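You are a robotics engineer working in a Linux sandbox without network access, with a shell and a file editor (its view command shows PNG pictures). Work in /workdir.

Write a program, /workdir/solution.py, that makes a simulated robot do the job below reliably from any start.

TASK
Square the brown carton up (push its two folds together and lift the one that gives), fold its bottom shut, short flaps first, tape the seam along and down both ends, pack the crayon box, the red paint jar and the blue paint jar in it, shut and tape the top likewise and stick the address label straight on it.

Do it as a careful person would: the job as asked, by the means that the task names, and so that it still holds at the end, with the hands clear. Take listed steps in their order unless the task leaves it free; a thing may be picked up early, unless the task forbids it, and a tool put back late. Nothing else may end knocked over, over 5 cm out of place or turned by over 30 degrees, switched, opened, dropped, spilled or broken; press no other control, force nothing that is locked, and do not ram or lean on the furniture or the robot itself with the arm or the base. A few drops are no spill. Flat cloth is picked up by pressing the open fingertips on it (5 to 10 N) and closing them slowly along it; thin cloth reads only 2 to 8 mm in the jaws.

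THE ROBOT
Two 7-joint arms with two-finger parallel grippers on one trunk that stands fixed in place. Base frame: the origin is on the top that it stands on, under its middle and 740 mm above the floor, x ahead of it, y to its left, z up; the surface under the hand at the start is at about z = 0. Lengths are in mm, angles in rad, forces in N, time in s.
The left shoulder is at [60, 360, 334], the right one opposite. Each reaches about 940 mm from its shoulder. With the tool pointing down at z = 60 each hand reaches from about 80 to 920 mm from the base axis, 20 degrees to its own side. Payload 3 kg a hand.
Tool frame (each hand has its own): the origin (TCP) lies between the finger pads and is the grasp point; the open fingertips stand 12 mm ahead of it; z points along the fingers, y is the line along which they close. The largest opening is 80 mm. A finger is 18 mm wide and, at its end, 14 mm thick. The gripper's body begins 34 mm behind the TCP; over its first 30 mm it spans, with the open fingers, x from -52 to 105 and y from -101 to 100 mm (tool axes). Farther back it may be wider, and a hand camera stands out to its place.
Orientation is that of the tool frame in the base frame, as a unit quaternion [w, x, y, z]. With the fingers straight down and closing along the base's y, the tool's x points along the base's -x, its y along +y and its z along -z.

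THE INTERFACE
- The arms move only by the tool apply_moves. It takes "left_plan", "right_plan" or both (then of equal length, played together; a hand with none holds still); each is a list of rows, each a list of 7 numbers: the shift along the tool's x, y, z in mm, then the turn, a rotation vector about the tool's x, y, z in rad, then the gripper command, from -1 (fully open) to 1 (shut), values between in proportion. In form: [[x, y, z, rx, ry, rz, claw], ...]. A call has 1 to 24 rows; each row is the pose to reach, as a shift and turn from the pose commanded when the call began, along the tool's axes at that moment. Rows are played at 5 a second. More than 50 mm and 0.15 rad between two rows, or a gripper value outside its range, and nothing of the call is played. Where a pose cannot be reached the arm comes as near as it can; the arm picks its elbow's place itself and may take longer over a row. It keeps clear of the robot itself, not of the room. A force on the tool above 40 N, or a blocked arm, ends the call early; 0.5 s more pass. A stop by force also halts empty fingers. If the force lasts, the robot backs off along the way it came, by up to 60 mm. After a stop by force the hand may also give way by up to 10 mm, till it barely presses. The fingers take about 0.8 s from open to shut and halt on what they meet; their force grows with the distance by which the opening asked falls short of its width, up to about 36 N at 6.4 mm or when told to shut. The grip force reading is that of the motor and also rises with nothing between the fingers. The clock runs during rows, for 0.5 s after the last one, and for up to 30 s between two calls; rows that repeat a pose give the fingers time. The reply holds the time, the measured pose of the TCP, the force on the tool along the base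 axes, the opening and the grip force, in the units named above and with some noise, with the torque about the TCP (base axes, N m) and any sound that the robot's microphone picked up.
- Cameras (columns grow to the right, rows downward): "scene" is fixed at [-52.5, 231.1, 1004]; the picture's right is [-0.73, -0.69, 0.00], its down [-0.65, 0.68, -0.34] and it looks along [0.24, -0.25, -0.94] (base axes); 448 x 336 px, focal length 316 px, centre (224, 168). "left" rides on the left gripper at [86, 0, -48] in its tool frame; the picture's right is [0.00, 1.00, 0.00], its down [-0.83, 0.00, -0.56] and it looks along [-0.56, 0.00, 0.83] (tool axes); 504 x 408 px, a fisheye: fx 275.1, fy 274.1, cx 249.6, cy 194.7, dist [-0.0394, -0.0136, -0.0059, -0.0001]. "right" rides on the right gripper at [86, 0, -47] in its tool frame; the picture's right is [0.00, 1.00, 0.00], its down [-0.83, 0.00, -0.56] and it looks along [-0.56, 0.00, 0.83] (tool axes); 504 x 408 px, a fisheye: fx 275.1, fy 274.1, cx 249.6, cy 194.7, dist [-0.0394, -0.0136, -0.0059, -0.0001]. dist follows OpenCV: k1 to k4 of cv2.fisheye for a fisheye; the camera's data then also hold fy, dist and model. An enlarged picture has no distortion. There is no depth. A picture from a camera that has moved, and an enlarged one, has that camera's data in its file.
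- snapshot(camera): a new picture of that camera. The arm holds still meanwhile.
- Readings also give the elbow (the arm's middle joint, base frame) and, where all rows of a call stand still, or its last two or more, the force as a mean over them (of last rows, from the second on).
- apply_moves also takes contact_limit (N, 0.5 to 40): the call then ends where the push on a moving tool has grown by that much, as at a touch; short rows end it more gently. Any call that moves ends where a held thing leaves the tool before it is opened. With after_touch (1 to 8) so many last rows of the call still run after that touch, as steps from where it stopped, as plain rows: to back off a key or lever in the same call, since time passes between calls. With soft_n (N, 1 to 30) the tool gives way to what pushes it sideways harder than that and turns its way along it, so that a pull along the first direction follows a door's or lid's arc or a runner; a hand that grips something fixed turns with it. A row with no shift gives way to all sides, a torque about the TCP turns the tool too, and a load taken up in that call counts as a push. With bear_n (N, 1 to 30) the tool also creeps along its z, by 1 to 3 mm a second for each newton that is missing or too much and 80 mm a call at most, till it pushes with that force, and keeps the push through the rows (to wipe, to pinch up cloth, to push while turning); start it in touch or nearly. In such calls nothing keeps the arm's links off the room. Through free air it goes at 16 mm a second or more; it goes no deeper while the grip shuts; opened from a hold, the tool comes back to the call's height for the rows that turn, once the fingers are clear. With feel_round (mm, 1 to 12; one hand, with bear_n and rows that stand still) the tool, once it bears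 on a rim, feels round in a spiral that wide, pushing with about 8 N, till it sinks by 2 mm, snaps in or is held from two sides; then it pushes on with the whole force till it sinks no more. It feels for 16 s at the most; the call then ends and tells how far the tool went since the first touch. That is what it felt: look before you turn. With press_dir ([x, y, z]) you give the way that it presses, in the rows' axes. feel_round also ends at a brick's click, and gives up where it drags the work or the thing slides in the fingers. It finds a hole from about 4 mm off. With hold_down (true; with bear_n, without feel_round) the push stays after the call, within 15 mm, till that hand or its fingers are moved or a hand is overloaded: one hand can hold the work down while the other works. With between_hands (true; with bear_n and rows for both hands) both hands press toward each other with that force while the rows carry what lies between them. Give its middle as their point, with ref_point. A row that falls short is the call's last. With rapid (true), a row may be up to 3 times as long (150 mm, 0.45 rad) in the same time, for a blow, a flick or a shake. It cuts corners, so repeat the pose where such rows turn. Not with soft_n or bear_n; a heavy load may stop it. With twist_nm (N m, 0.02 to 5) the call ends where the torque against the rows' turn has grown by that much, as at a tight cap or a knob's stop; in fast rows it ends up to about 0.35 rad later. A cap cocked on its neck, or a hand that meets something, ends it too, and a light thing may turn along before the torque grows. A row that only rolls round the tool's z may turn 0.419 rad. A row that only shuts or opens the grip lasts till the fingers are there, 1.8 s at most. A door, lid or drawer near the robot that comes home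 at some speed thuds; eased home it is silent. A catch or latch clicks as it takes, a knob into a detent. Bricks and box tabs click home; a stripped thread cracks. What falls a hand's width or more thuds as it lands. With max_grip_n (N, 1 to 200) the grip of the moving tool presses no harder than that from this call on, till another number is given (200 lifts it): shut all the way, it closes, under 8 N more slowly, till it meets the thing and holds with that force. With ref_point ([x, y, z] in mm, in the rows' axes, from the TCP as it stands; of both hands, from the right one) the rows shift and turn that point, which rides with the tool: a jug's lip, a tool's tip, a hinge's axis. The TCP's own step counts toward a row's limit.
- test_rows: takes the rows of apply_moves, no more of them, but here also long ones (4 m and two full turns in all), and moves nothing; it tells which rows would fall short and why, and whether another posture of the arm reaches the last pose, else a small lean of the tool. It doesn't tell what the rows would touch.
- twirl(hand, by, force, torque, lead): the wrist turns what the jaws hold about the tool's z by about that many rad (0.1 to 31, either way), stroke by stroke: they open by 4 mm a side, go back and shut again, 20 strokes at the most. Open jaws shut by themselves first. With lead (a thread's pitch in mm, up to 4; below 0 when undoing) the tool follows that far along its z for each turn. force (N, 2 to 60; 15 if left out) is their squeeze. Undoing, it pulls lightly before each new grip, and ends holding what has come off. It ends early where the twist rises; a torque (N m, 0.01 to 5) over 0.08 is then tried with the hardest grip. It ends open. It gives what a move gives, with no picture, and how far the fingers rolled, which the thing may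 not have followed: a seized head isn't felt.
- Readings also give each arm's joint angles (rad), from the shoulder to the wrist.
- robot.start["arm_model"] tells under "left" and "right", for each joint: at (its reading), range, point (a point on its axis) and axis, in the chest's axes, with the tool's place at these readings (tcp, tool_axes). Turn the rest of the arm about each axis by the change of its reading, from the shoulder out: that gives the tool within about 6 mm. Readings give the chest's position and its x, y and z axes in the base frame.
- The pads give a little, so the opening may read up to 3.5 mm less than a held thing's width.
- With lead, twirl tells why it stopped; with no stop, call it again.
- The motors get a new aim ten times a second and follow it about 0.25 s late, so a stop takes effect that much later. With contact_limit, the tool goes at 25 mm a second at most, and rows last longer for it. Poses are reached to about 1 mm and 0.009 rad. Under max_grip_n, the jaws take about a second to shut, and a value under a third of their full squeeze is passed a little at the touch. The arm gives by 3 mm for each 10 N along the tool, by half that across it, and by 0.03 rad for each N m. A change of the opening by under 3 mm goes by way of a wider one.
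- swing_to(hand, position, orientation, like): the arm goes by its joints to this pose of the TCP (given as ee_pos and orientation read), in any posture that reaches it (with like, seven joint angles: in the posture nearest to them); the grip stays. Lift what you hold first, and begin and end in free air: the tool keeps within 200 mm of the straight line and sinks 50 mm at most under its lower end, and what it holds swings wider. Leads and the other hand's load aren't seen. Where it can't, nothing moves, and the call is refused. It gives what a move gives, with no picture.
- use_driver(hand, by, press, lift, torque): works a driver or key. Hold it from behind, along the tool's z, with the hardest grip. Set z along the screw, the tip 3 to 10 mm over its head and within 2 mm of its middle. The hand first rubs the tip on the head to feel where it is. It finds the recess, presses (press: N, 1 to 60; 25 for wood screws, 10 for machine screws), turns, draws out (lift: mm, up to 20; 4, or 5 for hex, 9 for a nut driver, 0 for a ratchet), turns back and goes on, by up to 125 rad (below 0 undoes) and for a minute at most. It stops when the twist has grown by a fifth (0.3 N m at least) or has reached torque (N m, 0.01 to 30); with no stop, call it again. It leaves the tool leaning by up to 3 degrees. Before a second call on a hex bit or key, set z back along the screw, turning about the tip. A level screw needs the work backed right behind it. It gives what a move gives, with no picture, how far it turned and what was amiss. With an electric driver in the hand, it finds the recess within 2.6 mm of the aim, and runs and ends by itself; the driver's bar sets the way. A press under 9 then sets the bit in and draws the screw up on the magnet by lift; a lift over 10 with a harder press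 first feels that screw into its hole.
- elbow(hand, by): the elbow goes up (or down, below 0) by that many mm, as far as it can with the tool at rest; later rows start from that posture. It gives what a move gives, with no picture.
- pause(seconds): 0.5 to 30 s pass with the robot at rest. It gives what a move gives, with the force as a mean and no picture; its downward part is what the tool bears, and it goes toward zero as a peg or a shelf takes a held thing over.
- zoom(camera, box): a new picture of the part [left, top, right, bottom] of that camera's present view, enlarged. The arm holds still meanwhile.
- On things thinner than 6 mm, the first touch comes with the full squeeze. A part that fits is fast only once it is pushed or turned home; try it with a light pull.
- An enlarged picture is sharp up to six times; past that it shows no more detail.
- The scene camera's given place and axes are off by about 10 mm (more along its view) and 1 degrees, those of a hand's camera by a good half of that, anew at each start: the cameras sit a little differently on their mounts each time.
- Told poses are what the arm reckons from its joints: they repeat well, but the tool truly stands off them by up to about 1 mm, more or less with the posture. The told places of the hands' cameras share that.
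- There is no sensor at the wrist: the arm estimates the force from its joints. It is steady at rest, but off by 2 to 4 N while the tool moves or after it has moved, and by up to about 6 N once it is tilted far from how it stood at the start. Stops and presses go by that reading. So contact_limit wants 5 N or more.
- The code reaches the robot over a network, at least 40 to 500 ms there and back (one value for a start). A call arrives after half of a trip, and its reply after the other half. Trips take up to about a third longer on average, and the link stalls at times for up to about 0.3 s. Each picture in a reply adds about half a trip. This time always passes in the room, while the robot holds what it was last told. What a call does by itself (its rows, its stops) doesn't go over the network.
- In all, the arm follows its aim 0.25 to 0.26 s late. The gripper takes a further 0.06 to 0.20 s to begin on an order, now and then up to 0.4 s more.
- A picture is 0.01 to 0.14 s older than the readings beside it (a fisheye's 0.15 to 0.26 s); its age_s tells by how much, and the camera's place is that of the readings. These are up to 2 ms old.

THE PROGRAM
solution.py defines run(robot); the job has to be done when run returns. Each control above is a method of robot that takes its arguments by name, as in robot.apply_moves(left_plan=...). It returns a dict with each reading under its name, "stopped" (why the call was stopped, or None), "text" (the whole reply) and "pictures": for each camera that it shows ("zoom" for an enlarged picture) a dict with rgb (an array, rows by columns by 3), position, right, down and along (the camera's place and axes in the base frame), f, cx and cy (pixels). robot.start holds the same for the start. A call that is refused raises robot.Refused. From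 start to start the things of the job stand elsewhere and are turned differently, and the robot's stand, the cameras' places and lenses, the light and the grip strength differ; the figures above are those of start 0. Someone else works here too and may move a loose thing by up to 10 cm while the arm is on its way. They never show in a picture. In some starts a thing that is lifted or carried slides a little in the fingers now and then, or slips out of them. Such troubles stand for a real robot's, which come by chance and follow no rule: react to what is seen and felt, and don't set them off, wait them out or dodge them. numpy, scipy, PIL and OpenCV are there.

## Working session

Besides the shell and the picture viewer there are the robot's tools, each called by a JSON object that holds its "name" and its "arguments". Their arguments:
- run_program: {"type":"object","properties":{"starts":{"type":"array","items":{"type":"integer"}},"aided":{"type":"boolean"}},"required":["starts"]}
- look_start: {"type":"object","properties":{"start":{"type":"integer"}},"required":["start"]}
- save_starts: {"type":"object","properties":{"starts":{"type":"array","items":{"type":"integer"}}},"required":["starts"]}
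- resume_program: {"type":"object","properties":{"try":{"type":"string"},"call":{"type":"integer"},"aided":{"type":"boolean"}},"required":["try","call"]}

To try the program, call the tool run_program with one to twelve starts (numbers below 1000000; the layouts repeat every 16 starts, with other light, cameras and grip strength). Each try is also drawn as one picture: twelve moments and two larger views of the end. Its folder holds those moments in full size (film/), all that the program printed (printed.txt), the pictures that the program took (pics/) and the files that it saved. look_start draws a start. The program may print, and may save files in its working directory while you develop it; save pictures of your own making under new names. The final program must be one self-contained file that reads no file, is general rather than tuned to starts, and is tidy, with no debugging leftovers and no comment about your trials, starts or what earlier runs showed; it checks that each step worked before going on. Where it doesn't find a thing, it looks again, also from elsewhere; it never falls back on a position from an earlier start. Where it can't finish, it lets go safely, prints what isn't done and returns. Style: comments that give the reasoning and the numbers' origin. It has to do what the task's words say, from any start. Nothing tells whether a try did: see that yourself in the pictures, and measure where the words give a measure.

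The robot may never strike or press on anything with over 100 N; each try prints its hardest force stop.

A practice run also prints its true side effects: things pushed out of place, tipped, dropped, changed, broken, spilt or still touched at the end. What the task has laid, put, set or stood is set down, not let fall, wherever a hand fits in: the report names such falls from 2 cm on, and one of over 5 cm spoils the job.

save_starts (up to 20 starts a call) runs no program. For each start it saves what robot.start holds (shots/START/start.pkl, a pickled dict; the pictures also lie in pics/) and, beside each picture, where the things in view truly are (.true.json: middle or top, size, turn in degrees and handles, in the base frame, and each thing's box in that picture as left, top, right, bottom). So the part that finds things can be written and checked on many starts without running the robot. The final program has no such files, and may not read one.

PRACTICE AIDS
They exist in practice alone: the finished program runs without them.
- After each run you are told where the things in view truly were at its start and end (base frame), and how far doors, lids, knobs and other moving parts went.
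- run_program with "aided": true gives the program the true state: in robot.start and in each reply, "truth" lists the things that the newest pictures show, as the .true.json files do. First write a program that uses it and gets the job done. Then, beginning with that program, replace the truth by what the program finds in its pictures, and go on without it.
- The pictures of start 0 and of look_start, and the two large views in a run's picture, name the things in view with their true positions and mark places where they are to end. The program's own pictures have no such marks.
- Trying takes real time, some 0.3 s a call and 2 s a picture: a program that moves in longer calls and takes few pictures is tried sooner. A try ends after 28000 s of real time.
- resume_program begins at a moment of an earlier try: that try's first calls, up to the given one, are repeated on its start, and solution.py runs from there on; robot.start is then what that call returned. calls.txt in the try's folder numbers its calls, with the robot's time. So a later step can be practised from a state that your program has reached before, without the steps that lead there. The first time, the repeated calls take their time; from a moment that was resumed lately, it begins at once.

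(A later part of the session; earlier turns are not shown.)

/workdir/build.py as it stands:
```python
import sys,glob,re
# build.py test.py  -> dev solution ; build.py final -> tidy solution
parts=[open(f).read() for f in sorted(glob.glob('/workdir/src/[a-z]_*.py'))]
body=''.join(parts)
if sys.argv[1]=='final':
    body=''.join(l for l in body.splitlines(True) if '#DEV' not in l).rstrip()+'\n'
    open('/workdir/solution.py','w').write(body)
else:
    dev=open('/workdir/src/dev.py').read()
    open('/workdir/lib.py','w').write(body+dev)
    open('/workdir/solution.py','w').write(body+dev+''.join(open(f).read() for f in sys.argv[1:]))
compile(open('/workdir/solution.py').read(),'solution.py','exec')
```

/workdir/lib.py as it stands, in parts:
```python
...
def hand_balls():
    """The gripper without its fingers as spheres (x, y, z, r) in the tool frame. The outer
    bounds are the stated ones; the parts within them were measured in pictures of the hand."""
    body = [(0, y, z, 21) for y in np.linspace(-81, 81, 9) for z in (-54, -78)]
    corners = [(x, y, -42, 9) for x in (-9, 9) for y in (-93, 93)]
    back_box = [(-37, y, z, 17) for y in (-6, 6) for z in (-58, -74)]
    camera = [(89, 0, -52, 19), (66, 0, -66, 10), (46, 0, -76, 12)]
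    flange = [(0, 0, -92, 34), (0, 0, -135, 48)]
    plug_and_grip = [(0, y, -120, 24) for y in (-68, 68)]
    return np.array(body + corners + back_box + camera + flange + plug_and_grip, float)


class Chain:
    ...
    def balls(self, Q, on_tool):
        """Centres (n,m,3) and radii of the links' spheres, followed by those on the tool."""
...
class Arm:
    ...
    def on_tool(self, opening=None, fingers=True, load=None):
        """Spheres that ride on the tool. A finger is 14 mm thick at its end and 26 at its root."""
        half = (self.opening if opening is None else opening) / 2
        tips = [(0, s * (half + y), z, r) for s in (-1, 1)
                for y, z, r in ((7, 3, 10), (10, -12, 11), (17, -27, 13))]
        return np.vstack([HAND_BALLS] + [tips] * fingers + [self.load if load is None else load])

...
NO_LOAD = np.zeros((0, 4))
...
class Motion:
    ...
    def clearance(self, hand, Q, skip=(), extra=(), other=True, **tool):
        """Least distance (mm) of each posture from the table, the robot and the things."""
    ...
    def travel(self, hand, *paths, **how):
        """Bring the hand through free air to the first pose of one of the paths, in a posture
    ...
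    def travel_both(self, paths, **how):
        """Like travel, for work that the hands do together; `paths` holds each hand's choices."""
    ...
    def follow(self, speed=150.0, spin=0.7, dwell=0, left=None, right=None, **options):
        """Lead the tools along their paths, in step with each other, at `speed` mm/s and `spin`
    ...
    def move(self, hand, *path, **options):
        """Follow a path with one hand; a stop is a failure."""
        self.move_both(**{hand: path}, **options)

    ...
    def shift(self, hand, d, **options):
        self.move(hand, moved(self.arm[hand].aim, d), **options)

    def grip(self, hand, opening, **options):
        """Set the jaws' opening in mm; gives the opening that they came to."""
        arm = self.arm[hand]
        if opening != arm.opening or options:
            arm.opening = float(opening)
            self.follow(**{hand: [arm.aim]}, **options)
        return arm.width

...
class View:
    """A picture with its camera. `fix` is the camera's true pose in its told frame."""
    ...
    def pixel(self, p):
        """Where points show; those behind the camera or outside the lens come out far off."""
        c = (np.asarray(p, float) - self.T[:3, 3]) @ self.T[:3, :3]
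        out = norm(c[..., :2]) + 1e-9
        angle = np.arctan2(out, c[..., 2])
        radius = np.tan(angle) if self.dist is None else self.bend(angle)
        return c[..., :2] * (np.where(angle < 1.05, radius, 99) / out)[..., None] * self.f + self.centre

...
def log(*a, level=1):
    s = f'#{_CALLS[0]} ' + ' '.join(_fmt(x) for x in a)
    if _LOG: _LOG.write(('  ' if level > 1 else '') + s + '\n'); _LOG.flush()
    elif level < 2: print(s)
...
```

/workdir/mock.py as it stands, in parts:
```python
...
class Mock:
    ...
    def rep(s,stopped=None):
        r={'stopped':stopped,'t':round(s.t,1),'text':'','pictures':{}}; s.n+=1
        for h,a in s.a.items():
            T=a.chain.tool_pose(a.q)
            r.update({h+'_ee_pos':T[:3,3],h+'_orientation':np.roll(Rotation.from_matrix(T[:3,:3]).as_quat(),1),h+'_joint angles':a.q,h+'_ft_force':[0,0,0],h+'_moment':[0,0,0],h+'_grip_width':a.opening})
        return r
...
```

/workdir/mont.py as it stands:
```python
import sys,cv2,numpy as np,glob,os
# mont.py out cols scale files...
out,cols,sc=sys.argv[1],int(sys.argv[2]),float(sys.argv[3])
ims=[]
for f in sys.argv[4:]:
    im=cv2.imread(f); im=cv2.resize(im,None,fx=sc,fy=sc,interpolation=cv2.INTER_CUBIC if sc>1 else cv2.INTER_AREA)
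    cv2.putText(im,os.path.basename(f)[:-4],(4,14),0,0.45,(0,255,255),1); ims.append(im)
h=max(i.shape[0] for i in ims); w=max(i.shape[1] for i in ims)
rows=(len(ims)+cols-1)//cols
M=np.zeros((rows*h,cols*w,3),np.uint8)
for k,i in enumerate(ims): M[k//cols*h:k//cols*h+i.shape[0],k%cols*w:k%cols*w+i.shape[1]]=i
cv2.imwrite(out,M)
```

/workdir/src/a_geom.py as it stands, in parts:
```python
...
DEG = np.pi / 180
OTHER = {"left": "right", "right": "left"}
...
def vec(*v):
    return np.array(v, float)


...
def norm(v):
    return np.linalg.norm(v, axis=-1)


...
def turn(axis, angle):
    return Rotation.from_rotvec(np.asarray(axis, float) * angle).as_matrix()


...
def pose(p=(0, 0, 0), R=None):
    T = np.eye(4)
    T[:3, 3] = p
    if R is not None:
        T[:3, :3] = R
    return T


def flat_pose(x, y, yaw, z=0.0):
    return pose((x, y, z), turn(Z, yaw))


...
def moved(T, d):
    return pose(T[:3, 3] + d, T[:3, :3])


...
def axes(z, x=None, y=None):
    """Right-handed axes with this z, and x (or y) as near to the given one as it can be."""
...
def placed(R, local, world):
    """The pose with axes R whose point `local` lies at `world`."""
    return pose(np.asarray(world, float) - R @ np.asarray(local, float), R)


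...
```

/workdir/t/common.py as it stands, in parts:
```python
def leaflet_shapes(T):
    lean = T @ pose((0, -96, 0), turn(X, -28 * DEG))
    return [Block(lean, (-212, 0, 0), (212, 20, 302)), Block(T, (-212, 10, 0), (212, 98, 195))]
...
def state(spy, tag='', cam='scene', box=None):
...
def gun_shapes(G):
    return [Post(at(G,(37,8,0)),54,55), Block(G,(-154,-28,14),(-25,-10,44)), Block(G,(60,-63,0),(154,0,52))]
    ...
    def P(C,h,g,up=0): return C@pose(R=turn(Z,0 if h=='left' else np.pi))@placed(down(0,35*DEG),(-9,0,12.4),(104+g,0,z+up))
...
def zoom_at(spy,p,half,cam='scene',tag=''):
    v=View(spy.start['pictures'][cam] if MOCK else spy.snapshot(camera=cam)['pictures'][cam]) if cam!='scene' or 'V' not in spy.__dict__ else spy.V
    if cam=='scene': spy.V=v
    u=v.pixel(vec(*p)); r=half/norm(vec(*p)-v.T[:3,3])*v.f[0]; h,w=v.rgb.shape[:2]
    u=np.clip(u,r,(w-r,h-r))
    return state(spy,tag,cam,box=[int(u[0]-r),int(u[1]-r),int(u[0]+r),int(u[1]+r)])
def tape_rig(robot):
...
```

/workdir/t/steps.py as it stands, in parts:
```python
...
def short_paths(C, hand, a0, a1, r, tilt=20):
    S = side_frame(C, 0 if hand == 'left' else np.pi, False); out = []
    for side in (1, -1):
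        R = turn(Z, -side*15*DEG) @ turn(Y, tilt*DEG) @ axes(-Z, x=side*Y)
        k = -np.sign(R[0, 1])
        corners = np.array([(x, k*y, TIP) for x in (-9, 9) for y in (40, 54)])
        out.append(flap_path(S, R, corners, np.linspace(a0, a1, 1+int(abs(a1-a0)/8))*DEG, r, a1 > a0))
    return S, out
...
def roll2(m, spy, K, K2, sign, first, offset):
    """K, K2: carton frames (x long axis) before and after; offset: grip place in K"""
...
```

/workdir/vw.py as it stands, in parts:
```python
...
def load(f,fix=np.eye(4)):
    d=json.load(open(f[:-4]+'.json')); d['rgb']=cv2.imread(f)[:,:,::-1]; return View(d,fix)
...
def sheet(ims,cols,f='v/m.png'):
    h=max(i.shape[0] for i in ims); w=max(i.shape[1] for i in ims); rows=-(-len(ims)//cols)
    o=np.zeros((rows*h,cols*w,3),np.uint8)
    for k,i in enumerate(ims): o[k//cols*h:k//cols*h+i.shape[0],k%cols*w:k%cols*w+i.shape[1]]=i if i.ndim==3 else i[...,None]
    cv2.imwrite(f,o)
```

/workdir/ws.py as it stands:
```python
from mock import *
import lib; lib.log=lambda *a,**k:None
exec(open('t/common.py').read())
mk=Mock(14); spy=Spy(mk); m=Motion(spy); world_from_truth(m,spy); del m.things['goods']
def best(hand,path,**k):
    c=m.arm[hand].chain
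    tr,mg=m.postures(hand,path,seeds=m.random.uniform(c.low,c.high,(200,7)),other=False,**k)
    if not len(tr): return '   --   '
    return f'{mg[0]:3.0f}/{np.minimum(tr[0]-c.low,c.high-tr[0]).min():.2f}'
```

View /workdir/start0/pics/000_scene.png

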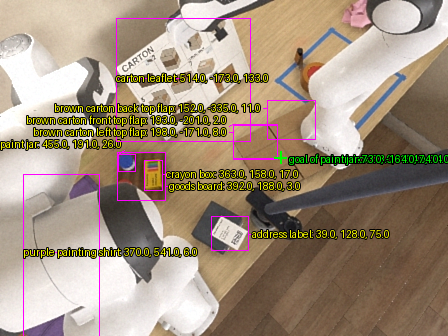

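```bash
cd /workdir && sed -i 's/tr,mg=m.postures/tr,mg,_=m.postures/' ws.py && cat > s3.py <<'E'
from ws import *
m.things['leaflet']=leaflet_shapes(flat_pose(510,-820,-90*DEG))
TIP=12.4
def path(h,x,y,head,z0,z1,a0,a1,lean=45):
    e=1 if h=='left' else -1
    out=[]
    for a,z in [(a0,z0)]+[(a,152) for a in np.linspace(a0,a1,5)]+[(a1,z1)]:
        K=flat_pose(x,y,head*DEG,z)@pose(R=turn(X,a*DEG))
        out.append(K@placed(axes(-e*X*np.cos(lean*DEG)-Z*np.sin(lean*DEG),x=e*X),(-9,0,TIP),e*104*X))
    return out
for x in (380,420,460,500):
  for head in (90,115):
    print(x,head,end=': ')
    for a0,a1,z0,z1 in ((45,-45,119,74),(35,-55,119,74),(25,-65,119,94),(-45,45,119,74),(-55,35,119,74),(-65,25,119,74),(-45,45,89,75),(45,-45,89,75)):
        print(' '.join(best(h,path(h,x,-110,head,z0,z1,a0,a1),opening=60) for h in OTHER),end=' | ')
    print()
E
time python3 s3.py
```

```text
380 90:    --    -12/0.10 |    --    -16/0.07 |    --       --    |    --    -10/0.08 |    --    -21/0.07 |    --    -13/0.00 |    --    -13/0.10 |    --    -12/0.10 | 
380 115:  17/0.19  17/0.24 |   4/0.16   4/0.21 |  12/0.23  12/0.16 |  17/0.27  17/0.25 |  23/0.23  23/0.23 |  24/0.24  19/0.19 |  18/0.21  18/0.23 |  18/0.26  18/0.19 | 
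420 90:    --      7/0.15 |    --      0/0.00 |    --       --    |   7/0.07  17/0.20 |    --     12/0.12 |    --    -12/0.02 |   2/0.02  15/0.15 |    --      7/0.16 | 
420 115:  17/0.18  17/0.30 |   4/0.16   4/0.26 |  12/0.19  12/0.24 |  17/0.23  17/0.29 |  28/0.28  25/0.25 |  25/0.25  25/0.25 |  18/0.18  18/0.32 |  16/0.16  18/0.31 | 
460 90:   8/0.08  15/0.21 |    --      4/0.05 |    --       --    |  15/0.15  17/0.23 |    --     11/0.11 |    --      0/0.00 |   9/0.09  17/0.17 |   8/0.08  16/0.21 | 
460 115:   4/0.04 -22/0.42 |   4/0.12  -1/0.38 |  11/0.11  12/0.29 |  13/0.13 -22/0.42 |  11/0.11  -1/0.37 |  22/0.22  23/0.35 |   3/0.03 -22/0.41 |  13/0.13 -22/0.42 | 
500 90:  15/0.15  17/0.26 |    --      4/0.05 |    --      1/0.01 |  17/0.23  17/0.17 |   3/0.03  22/0.22 |    --      8/0.08 |  16/0.16  18/0.18 |  16/0.16  18/0.26 | 
500 115:   2/0.02 -62/0.53 |   1/0.01 -41/0.45 |   8/0.08 -17/0.26 |  12/0.12 -62/0.49 |  13/0.13 -41/0.44 |  15/0.15 -17/0.35 |   1/0.01 -62/0.54 |   4/0.04 -62/0.52 | 
real	0m14.321s
user	0m13.953s
sys	0m0.361s
```

```bash
cd /workdir
cat > t/e19.py <<'E'
def run(robot):
    spy,m,L,R,C,g,go=tape_rig(robot)
    m.shift('left',Z*60)
    G=flat_pose(260,-560,10*DEG)
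    m.travel('right',[moved(G@g,Z*60),moved(G@g,Z*25)]); m.move('right',moved(G@g,Z*1.5),speed=50); m.grip('right',50); R.load=NO_LOAD
    m.shift('right',Z*60); m.things['gun']=gun_shapes(G)
    K0=flat_pose(465,-100,117*DEG,119)@pose(R=turn(X,np.pi)); K1=flat_pose(420,-180,115*DEG,74)@pose(R=turn(X,-np.pi/2)); K2=flat_pose(420,-210,115*DEG,50)
    roll2(m,spy,K0,K1,1,60,vec(0,0,0)); roll2(m,spy,K1,K2,1,55,vec(0,-15,15))
    C=K2
    for h in OTHER: m.grip(h,80)
    ps={}
    for h in OTHER:
        S,p=short_paths(C,h,8,-150,52); ps[h]=[[moved(q[0],Z*70)]+q for q in p]
    ps=m.travel_both(ps,skip=('carton',)); f0=L.force,R.force
    for a,b in ((1,2),(2,8),(8,14),(14,17),(17,18),(18,19),(19,20),(20,21)):
        st=m.follow(**{h:ps[h][a:b] for h in OTHER},speed=40); log(b,st,(L.force-f0[0])@C[:3,:3],(R.force-f0[1])@C[:3,:3]); state(spy,cam='left')
        if st or norm(L.force-f0[0])>14: break
    m.follow(**{h:ps[h][b-1:8:-1]+[moved(ps[h][9],Z*100)] for h in OTHER},speed=80); zoom_at(spy,C[:3,3],200)
E
python3 build.py t/common.py t/steps.py t/e19.py && time python3 mock.py 14 029 030 031 037
```

```text
#14 choices left 3 (0 0 2)
#25 squeeze [0.00 0.00 0.00]
#27 STATE  
#41 squeeze [0.00 0.00 0.00]
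#43 STATE  
#53 2 None [0.00 0.00 0.00] [0.00 0.00 0.00]
#54 STATE  
#55 8 None [0.00 0.00 0.00] [0.00 0.00 0.00]
#56 STATE  
#57 14 None [0.00 0.00 0.00] [0.00 0.00 0.00]
#58 STATE  
#59 17 None [0.00 0.00 0.00] [0.00 0.00 0.00]
#60 STATE  
#61 18 None [0.00 0.00 0.00] [0.00 0.00 0.00]
#62 STATE  
#63 19 None [0.00 0.00 0.00] [0.00 0.00 0.00]
#64 STATE  
#65 20 None [0.00 0.00 0.00] [0.00 0.00 0.00]
#66 STATE  
#67 21 None [0.00 0.00 0.00] [0.00 0.00 0.00]
#68 STATE  
#70 STATE  
mock ok 89.5 s 71 calls
real	0m6.485s
user	0m6.065s
sys	0m0.268s
```

{"name": "resume_program", "arguments": {"try": "037_start14", "call": 283, "aided": true}}

```text
start 14: the program crashed; ended at 478 s after 47 calls; force stops 0; side effects: parcel right is still touched; parcel left is still touched; parcel left top is still touched; parcel red is still touched; picture: runs/038_start14/film.png
truly, at the start (base frame, mm): crayon box middle [337.0, 247.0, 17.0], turned -176.0 degrees; brown carton inside top [68.0, -165.0, 74.0], turned -90.0 degrees; paint jar middle [384.0, 161.0, 26.0], turned -179.0 degrees; paint jar middle [294.0, 159.0, 26.0], turned -179.0 degrees; address label middle [22.0, 165.0, 75.0], turned -90.0 degrees; carton leaflet middle [510.0, -165.0, 133.0], turned -90.0 degrees; goods board middle [338.0, 205.0, 3.0], turned -179.0 degrees; purple painting shirt middle [370.0, 541.0, 6.0], its own corners (two of the hem, then the upper outer ends) [[203.0, 310.0, 8.0], [536.0, 310.0, 3.0], [622.0, 655.0, 3.0], [118.0, 655.0, 8.0]], the middle of its top edge [370.0, 744.0, 6.0], 100% lying open; orange painting shirt middle [330.0, 541.0, 2.0], its own corners (two of the hem, then the upper outer ends) [[163.0, 310.0, 2.0], [497.0, 310.0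, 2.0], [582.0, 656.0, 2.0], [78.0, 656.0, 3.0]], the middle of its top edge [330.0, 744.0, 2.0], 100% lying open
truly, at the end (base frame, mm): brown carton middle [485.0, -182.0, 50.0], turned -66.0 degrees; crayon box middle [337.0, 247.0, 17.0], turned -176.0 degrees; brown carton inside top [419.0, -211.0, 8.0], turned -66.0 degrees; paint jar middle [294.0, 159.0, 26.0], turned -179.0 degrees; address label middle [22.0, 165.0, 75.0], turned -90.0 degrees; brown carton left wall middle [379.0, -119.0, 51.0], turned to 88.9 degrees (shut 90.0, open 0.0); brown carton right wall middle [461.0, -305.0, 50.0], turned to 88.9 degrees (shut 90.0, open 0.0); brown carton left top flap middle [379.0, -119.0, 131.0], turned to 0.2 degrees (shut 90.0, open 0.0); brown carton right top flap middle [461.0, -306.0, 130.0], turned to 0.0 degrees (shut 90.0, open 0.0); brown carton left bottom flap middle [394.0, -151.0, 6.0], turned to 89.9 degrees (shut 90.0, open 0.0); brown carton right bottom flap middle [446.0, -273.0, 6.0], turned to 89.9 degrees (shut 90.0, open 0.0); brown carton front bottom flap middle [452.0, -196.0, 2.0], turned to 90.2 degrees (shut 90.0, open 0.0); brown carton front top flap middle [485.0, -182.0, 134.0], turned to 0.2 degrees (shut 90.0, open 0.0); brown carton back bottom flap middle [387.0, -227.0, 2.0], turned to 90.1 degrees (shut 90.0, open 0.0); brown carton back wall middle [355.0, -242.0, 50.0], turned to 91.1 degrees (shut 90.0, open 0.0); brown carton back top flap middle [355.0, -242.0, 134.0], turned to 0.8 degrees (shut 90.0, open 0.0)
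truly, parts that move: brown carton left bottom flap turns from 90 (shut) to 0 (open) degrees: 90 at the start, 89.9 to 90.1 on the way, 89.9 at the end; brown carton back bottom flap turns from 90 (shut) to 0 (open) degrees: 90.3 at the start, 90.1 to 90.3 on the way, 90.1 at the end; brown carton front bottom flap turns from 90 (shut) to 0 (open) degrees: 90.3 at the start, 90.2 to 90.4 on the way, 90.2 at the end; brown carton left wall turns from 90 (shut) to 0 (open) degrees: 88.9 at the start, 88.9 to 88.9 on the way, 88.9 at the end; brown carton back wall turns from 90 (shut) to 0 (open) degrees: 91.1 at the start, 91.1 to 91.1 on the way, 91.1 at the end; brown carton right bottom flap turns from 90 (shut) to 0 (open) degrees: 90 at the start, 89.9 to 90.3 on the way, 89.9 at the end; brown carton left top flap turns from 90 (shut) to 0 (open) degrees: 0.2 at the start, 0.2 to 0.2 on the way, 0.2 at the end; brown carton right wall turns from 90 (shut) to 0 (open) degrees: 88.9 at the start, 88.9 to 88.9 on the way, 88.9 at the end
Traceback (most recent call last):
  File "solution.py", line 874, in run
    roll2(m,spy,K0,K1,1,60,vec(0,0,0)); roll2(m,spy,K1,K2,1,55,vec(0,-15,15))
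                                        ~~~~~^^^^^^^^^^^^^^^^^^^^^^^^^^^^^^^^
  File "solution.py", line 863, in roll2
    m.move_both(**{h: [M@H(h, -4) for M in moves] for h in OTHER}, speed=90, spin=0.5); log('squeeze', m.arm['left'].force-m.arm['right'].force)
    ~~~~~~~~~~~^^^^^^^^^^^^^^^^^^^^^^^^^^^^^^^^^^^^^^^^^^^^^^^^^^^^^^^^^^^^^^^^^^^^^^^
  File "solution.py", line 517, in move_both
    raise Failed(f"a move was stopped ({stopped})")
<run_path>.Failed: a move was stopped (stopped in row 5 (left hand): the arm was blocked (forearm on something outside); the commanded pose is now the measured one)
```

```bash
cd /workdir && tail -12 runs/038_start14/log.txt | cut -c1-250; ls runs/038_start14/film
```

```text
  #39 swing left [481.6 57.6 236.4] q [-0.83 0.94 1.53 2.72 -2.67 1.56 1.60] off 0.03 None
  #40 swing left [401.1 -10.7 143.7] q [-0.39 0.76 1.26 2.67 -2.58 1.43 1.56] off 0.03 None
  #41 swing left [337.2 -43.1 90.1] q [0.03 0.63 1.00 2.63 -2.52 1.32 1.49] off 0.03 None
  #42 rows left t 468.8 [350.4 -71.8 89.8] err [-0.49 0.15 -0.58] 0.00 F [-2.20 -1.10 -1.90] w 59.9 q [0.07 0.68 0.97 2.54 -2.51 1.30 1.44] None
  #42 rows right t 468.8 [458.2 -302.0 90.5] err [-0.15 0.39 0.12] 0.01 F [-0.40 0.80 1.90] w 59.9 q [-1.80 1.38 1.05 2.68 -0.53 0.38 -2.71] None
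  #43 rows left t 470.0 [355.3 -80.1 89.6] err [-0.66 2.73 -0.78] 0.01 F [-4.20 5.40 -0.30] w 60.2 q [0.09 0.70 0.96 2.51 -2.50 1.30 1.43] None
  #43 rows right t 470.0 [454.3 -295.0 90.6] err [1.02 -3.48 0.22] 0.01 F [0.70 -4.00 2.60] w 59.9 q [-1.79 1.37 1.04 2.70 -0.54 0.35 -2.70] None
  #44 rows left t 475.6 [385.2 -96.6 151.6] err [-0.99 2.13 -0.37] 0.00 F [-4.20 8.30 -4.10] w 59.9 q [-0.36 1.01 0.98 2.16 -1.98 -0.17 1.36] None
  #44 rows right t 475.6 [484.9 -310.9 152.2] err [1.40 -3.48 0.23] 0.00 F [0.60 -6.90 1.00] w 59.9 q [-1.12 0.84 1.11 2.06 -0.14 1.47 -1.53] None
#45 TEXT the left forearm leant on something, up to 31 N
#45 rows left t 477.5 [386.4 -97.2 75.1] err [0.21 1.53 8.13] 0.00 F [-2.40 0.70 -3.90] w 59.9 q [-0.38 1.30 0.95 2.07 -2.15 -0.06 1.29] stopped in row 5 (left hand): the arm was blocked (forearm on something outside)
#45 rows right t 477.5 [486.1 -312.4 73.5] err [2.60 -4.98 6.53] 0.00 F [-0.40 -0.80 2.30] w 59.9 q [-1.02 0.96 0.96 2.03 -0.23 1.36 -1.55] stopped in row 5 (left hand): the arm was blocked (forearm on something outside)
00_350s.png
01_369s.png
02_369s.png
03_396s.png
04_396s.png
05_417s.png
06_417s.png
07_440s.png
08_440s.png
09_455s.png
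10_455s.png
11_478s.png
```

View /workdir/runs/038_start14/film.png

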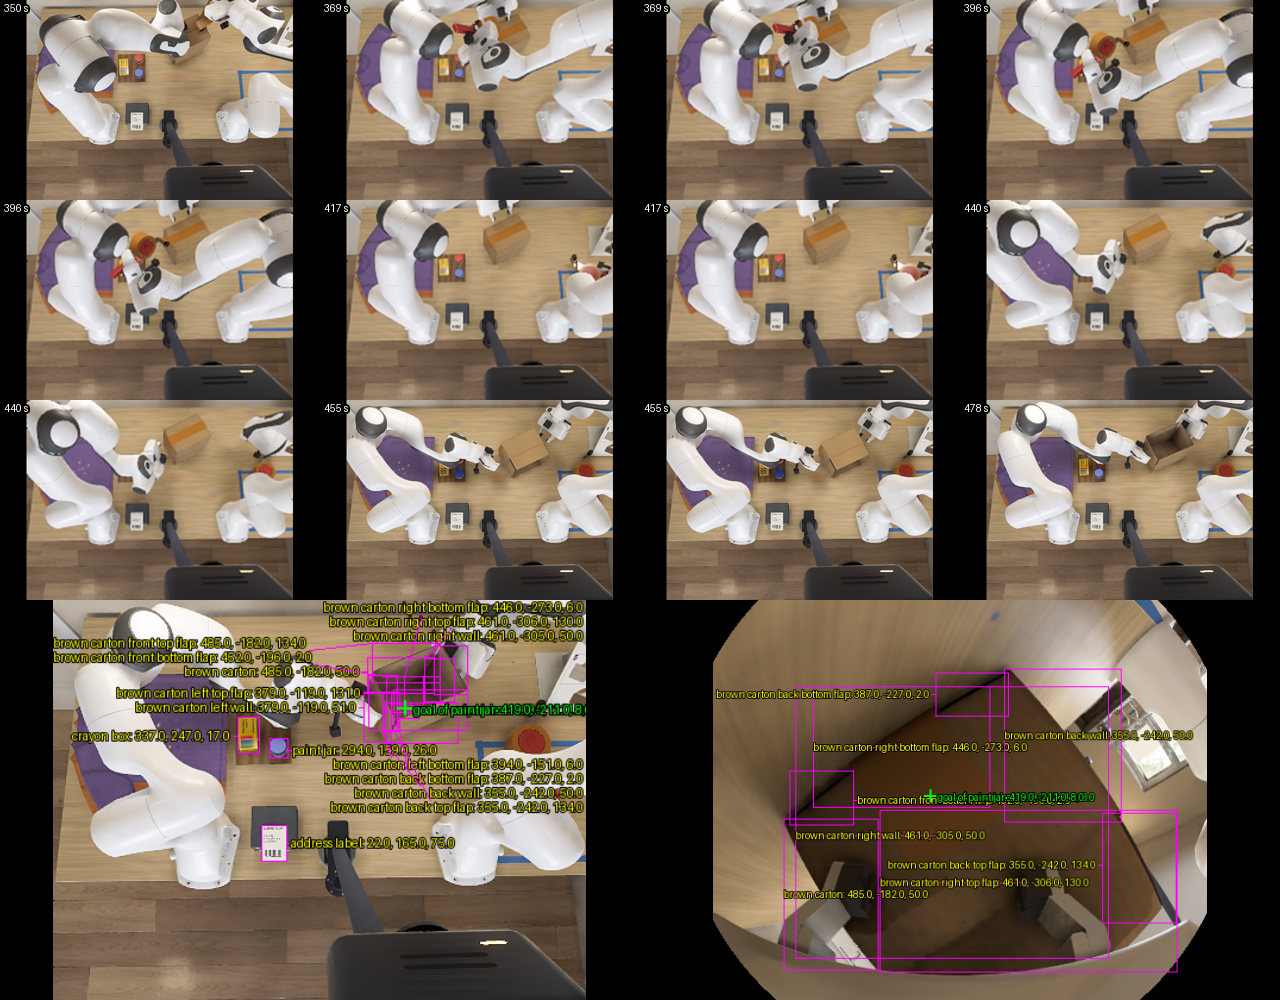

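```bash
cd /workdir && cat > /tmp/a.py <<'E'
from ws import *
q=vec(-0.38,1.30,0.95,2.07,-2.15,-0.06,1.29)
a=m.arm['left']; P,r=a.chain.balls(q,a.on_tool())
for i in range(23): print(i,a.chain.link[i] if i<len(a.chain.link) else '',P[0,i],r[i])
print(m.clearance('left',q[None],other=False,skip=('leaflet',)))
E
PYTHONPATH=. python3 /tmp/a.py; python3 mont.py v/m.png 2 1.6 runs/038_start14/film/11_478s.png shots/14/pics/000_scene.png shots/3/pics/000_scene.png shots/7/pics/000_scene.png; ls runs/021_start14/pics | head -40
```

```text
000_left.json
000_left.png
000_right.json
000_right.png
000_scene.json
000_scene.png
004_left.json
004_left.png
008_left.json
008_left.png
013_left.json
013_left.png
019_left.json
019_left.png
024_left.json
024_left.png
025_zoom.json
025_zoom.png
030_left.json
030_left.png
035_right.json
035_right.png
040_right.json
040_right.png
044_right.json
044_right.png
049_right.json
049_right.png
053_right.json
053_right.png
054_zoom.json
054_zoom.png
057_right.json
057_right.png
059_zoom.json
059_zoom.png
062_right.json
062_right.png
063_zoom.json
063_zoom.pngTraceback (most recent call last):
  File "/tmp/a.py", line 1, in <module>
    from ws import *
  File "/workdir/ws.py", line 1, in <module>
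    from mock import *
  File "/workdir/mock.py", line 3, in <module>
    import lib
  File "/workdir/lib.py", line 4, in <module>
    import cv2
ModuleNotFoundError: No module named 'cv2'
```

View /workdir/v/m.png

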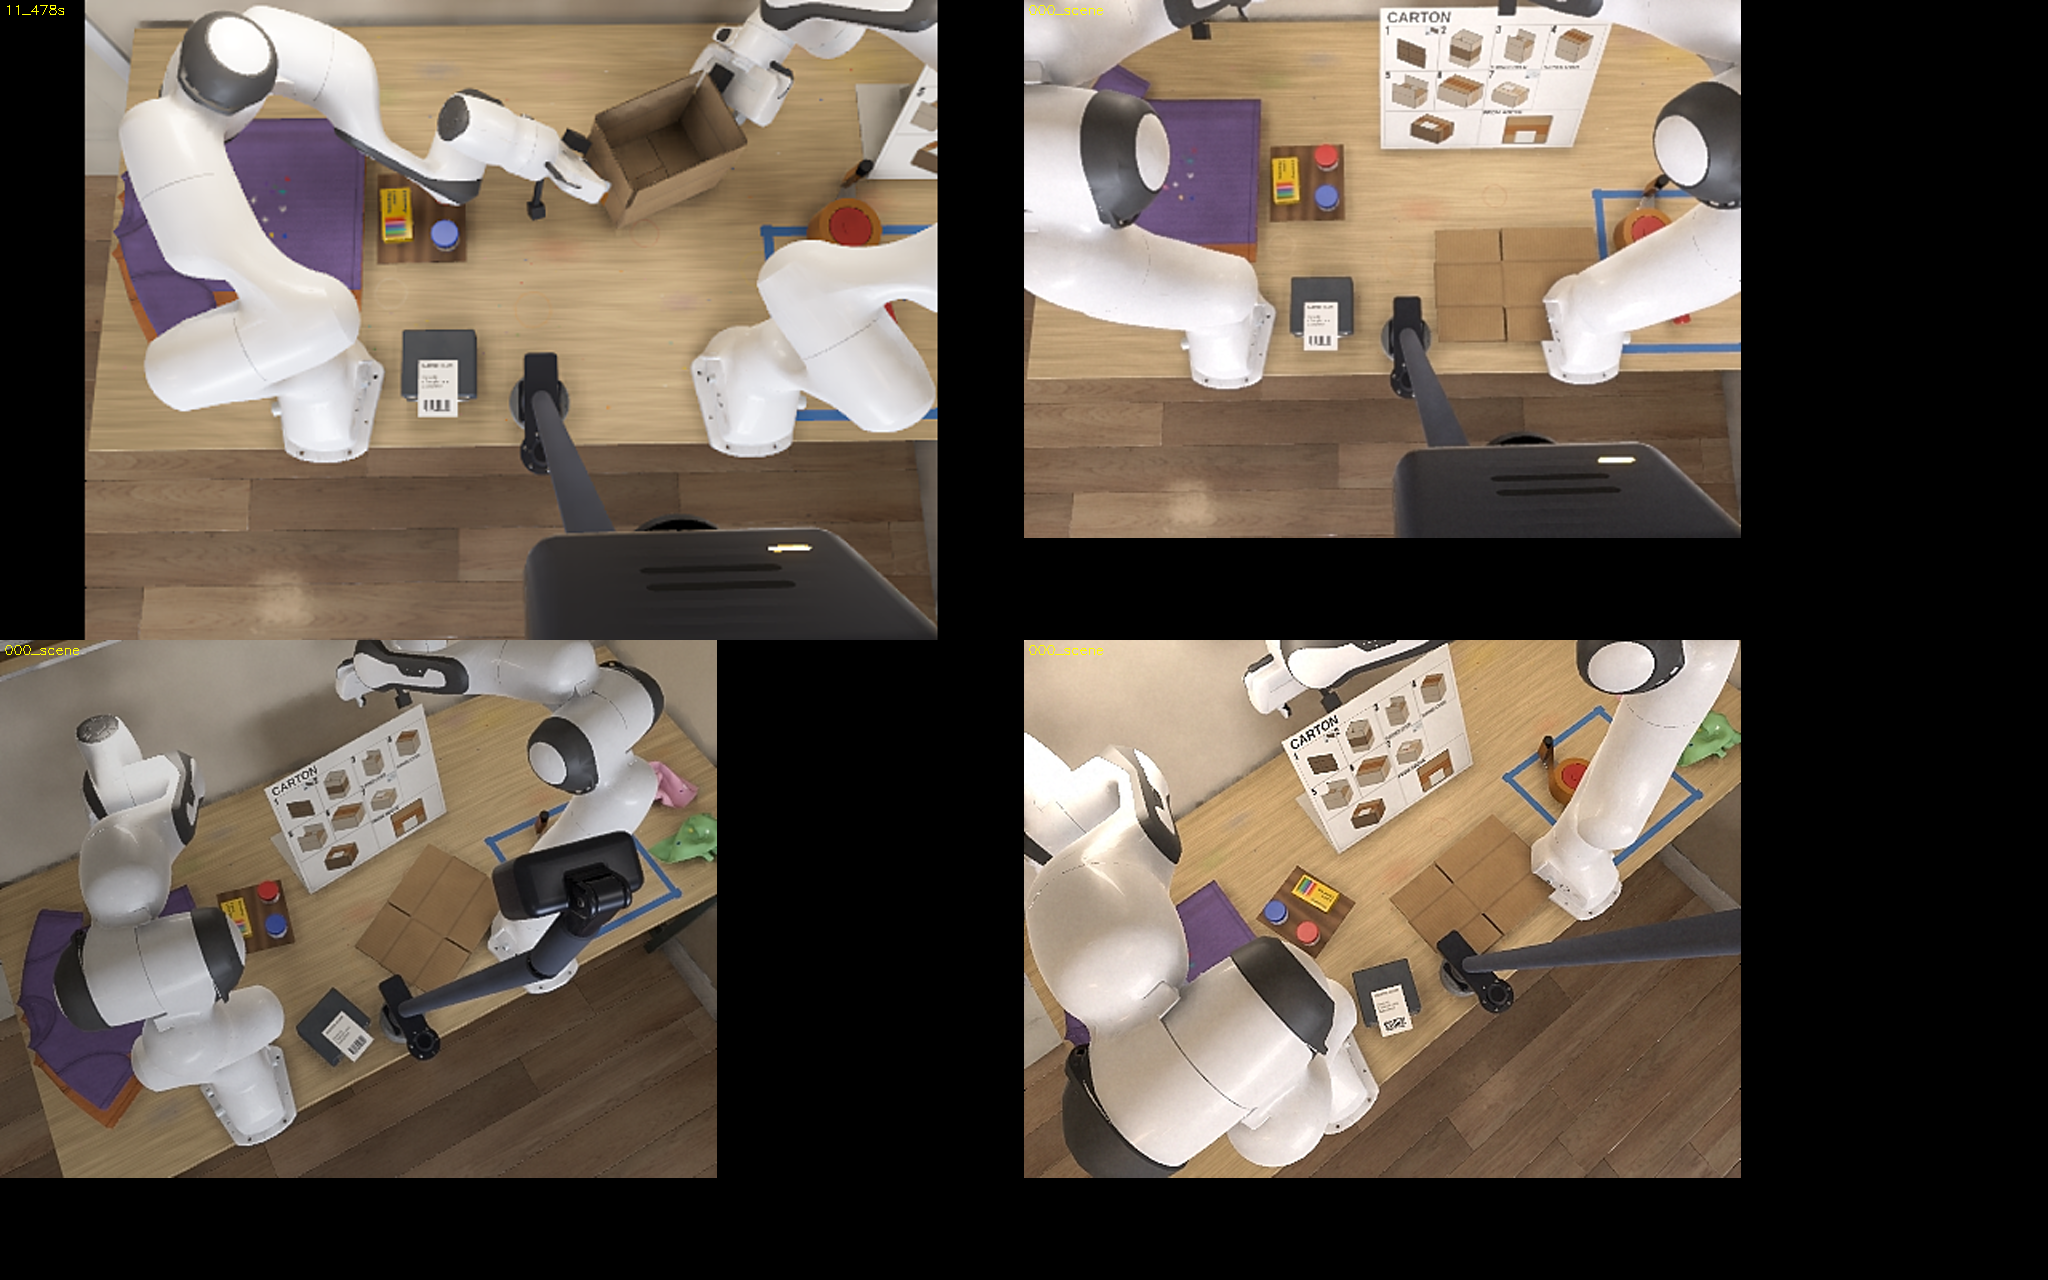

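```bash
cd /workdir && cp /tmp/a.py a.py && python3 a.py; grep -n "#4[45] rows left" runs/038_start14/log.txt | cut -c1-200; cat runs/038_start14/calls.txt | tail -3 | cut -c1-300; ls runs/038_start14
```

```text
0 0 [ 84.11 299.64 334.  ] 64.0
1 0 [ 60. 360. 334.] 64.0
2 0 [ 35.89 420.36 334.  ] 64.0
3 0 [ 60. 360. 254.] 62.0
4 0 [ 60. 360. 184.] 62.0
5 1 [159.   399.52 363.58] 60.0
6 1 [215.57 422.11 380.49] 60.0
7 1 [272.14 444.69 397.4 ] 60.0
8 2 [380.37 381.22 415.34] 58.0
9 2 [379.62 415.37 372.23] 58.0
10 2 [378.87 449.51 329.12] 58.0
11 4 [459.33 355.76 323.59] 58.0
12 4 [457.13 308.74 286.38] 58.0
13 4 [455.3  269.56 255.38] 58.0
14 4 [499.5  202.91 240.23] 42.0
15 4 [518.21 143.06 209.95] 40.0
16 4 [515.46  84.28 163.44] 52.0
17 5 [456.4  109.26 135.37] 56.0
18 5 [398.5   42.25 172.41] 48.0
19 5 [401.25  74.76 195.55] 48.0
20 5 [403.66 103.21 215.8 ] 48.0
21  [330.3  -79.88 151.58] 21.0
22  [331.95 -60.37 165.46] 21.0
[30.98]
62:  #44 rows left t 475.6 [385.2 -96.6 151.6] err [-0.99 2.13 -0.37] 0.00 F [-4.20 8.30 -4.10] w 59.9 q [-0.36 1.01 0.98 2.16 -1.98 -0.17 1.36] None
65:#45 rows left t 477.5 [386.4 -97.2 75.1] err [0.21 1.53 8.13] 0.00 F [-2.40 0.70 -3.90] w 59.9 q [-0.38 1.30 0.95 2.07 -2.15 -0.06 1.29] stopped in row 5 (left hand): the arm was blocked (forearm o
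326 470.0 s apply_moves
327 475.6 s apply_moves
328 477.5 s apply_moves
calls.txt
film
film.png
log.txt
pics
printed.txt
solution.py
```

```bash
cd /workdir && cat > a.py <<'E'
from ws import *
from vw import *
v=load('shots/14/pics/000_scene.png')
im=cv2.imread('runs/038_start14/film/11_478s.png'); print(im.shape)
h,w=im.shape[:2]; s=h/336; off=(w-448*s)/2
im=cv2.resize(im,None,fx=2.5,fy=2.5)
for hand,q in (('left',vec(-0.38,1.30,0.95,2.07,-2.15,-0.06,1.29)),('right',vec(-1.02,0.96,0.96,2.03,-0.23,1.36,-1.55))):
    a=m.arm[hand]; P,r=a.chain.balls(q,a.on_tool())
    for i in range(21):
        u=(v.pixel(P[0,i])*s+(off,0))*2.5; d=(P[0,i]-v.T[:3,3])@v.T[:3,2]
        cv2.circle(im,tuple(u.astype(int)),int(r[i]/d*v.f[0]*s*2.5),(0,0,255),1); cv2.putText(im,str(i),tuple(u.astype(int)),0,.5,(255,0,0))
    print(a.chain.axis, a.chain.point, a.chain.q0)
cv2.imwrite('v/m.png',im[:750,100:1500])
E
python3 a.py
```

```text
(400, 640, 3)
[[ 0.    0.   -1.  ]
 [ 0.05  1.    0.  ]
 [ 0.02 -0.   -1.  ]
 [ 0.05  1.    0.  ]
 [-0.76  0.04  0.64]
 [ 0.05  1.    0.  ]
 [-0.    0.    1.  ]] [[ 60.  360.  334. ]
 [ 60.  360.  334. ]
 [ 53.3 360.3 650. ]
 [135.7 356.4 651.7]
 [482.4 339.8 468. ]
 [482.4 339.8 468. ]
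 [570.3 335.5 361. ]] [ 0.05 -0.02 -0.    2.29  0.    0.87  0.05]
[[ 0.    0.    1.  ]
 [-0.28  0.96  0.  ]
 [ 0.1   0.03  0.99]
 [-0.36  0.93  0.01]
 [ 0.77  0.31 -0.56]
 [-0.37  0.93  0.  ]
 [ 0.    0.   -1.  ]] [[  60.  -360.   334. ]
 [  60.  -360.   334. ]
 [  92.3 -350.5  648.2]
 [ 168.7 -320.7  639.5]
 [ 508.5 -187.1  494.8]
 [ 508.5 -187.1  494.8]
 [ 590.4 -154.6  387.8]] [ 0.29  0.11  0.09  2.05 -0.01  0.98  0.38]
```

View /workdir/v/m.png

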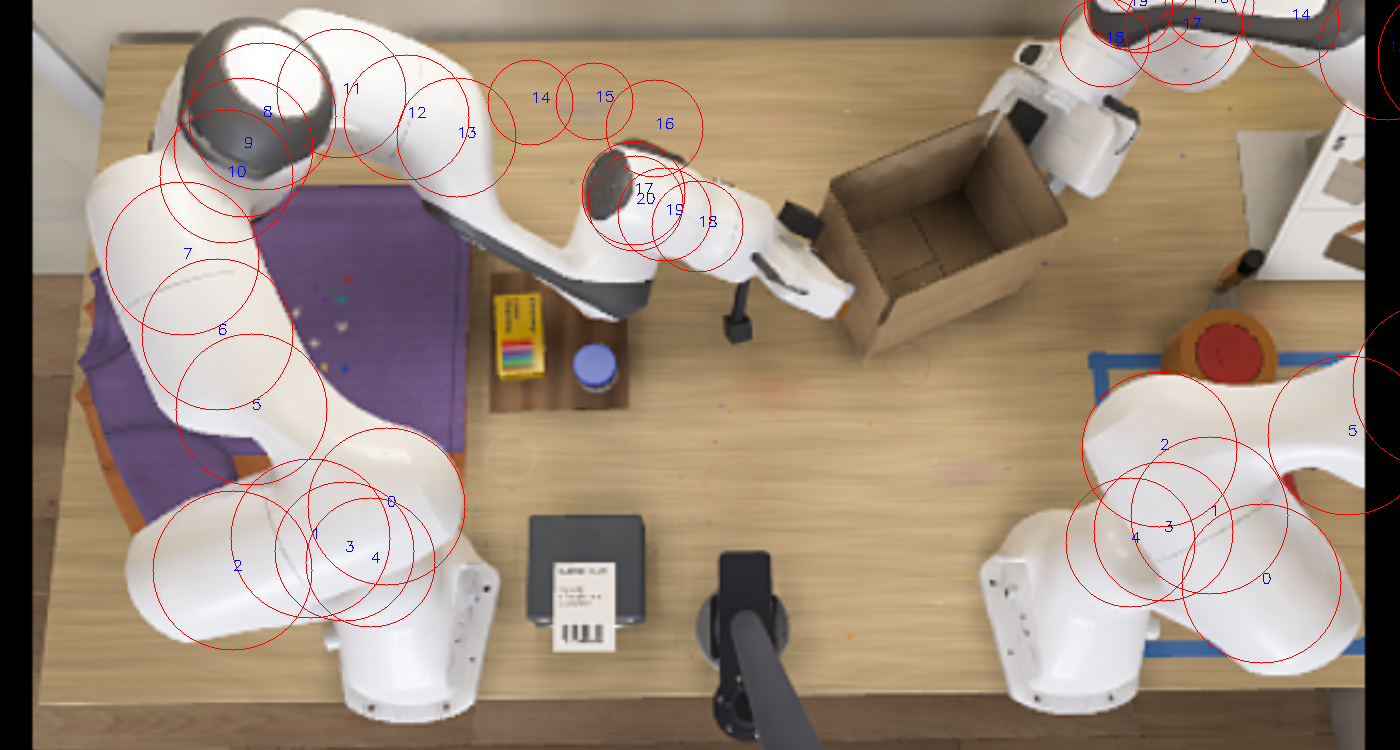

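```bash
cd /workdir && cat > a.py <<'E'
from ws import *
from vw import *
import re
ims=[]
def qs(run,call):
    q={}
    for line in open(f'runs/{run}/log.txt'):
        k=re.search(r'#(\d+) (?:rows|swing) (left|right).* q \[(.*?)\]',line)
        if k and int(k[1])<=call: q[k[2]]=np.array(k[3].split(),float)
    return q
def draw(v,q):
    im=cv2.resize(v.rgb[:,:,::-1],None,fx=2,fy=2)
    for hand in q:
        a=m.arm[hand]; P,r=a.chain.balls(q[hand],a.on_tool())
        for i in range(11,21):
            u=v.pixel(P[0,i])*2; d=(P[0,i]-v.T[:3,3])@v.T[:3,2]
            if d>0 and abs(u).max()<3000: cv2.circle(im,tuple(u.astype(int)),int(r[i]/d*v.f[0]*2),(0,0,255),1); cv2.putText(im,str(i),tuple(u.astype(int)),0,.5,(255,0,0))
    return im
for s in (3,):
    st=pickle.load(open(f'shots/{s}/start.pkl','rb'))
    ims.append(draw(View(st['pictures']['scene']),{h:vec(*st[h+'_joint angles']) for h in OTHER}))
v=load('shots/14/pics/000_scene.png')
im=cv2.imread('runs/038_start14/film/01_369s.png'); v.rgb=cv2.resize(im[:,53:587],(448,336))[:,:,::-1]
ims.append(cv2.resize(v.rgb[:,:,::-1],None,fx=2,fy=2))
sheet(ims,2)
E
python3 a.py
```

```text
(no output)
```

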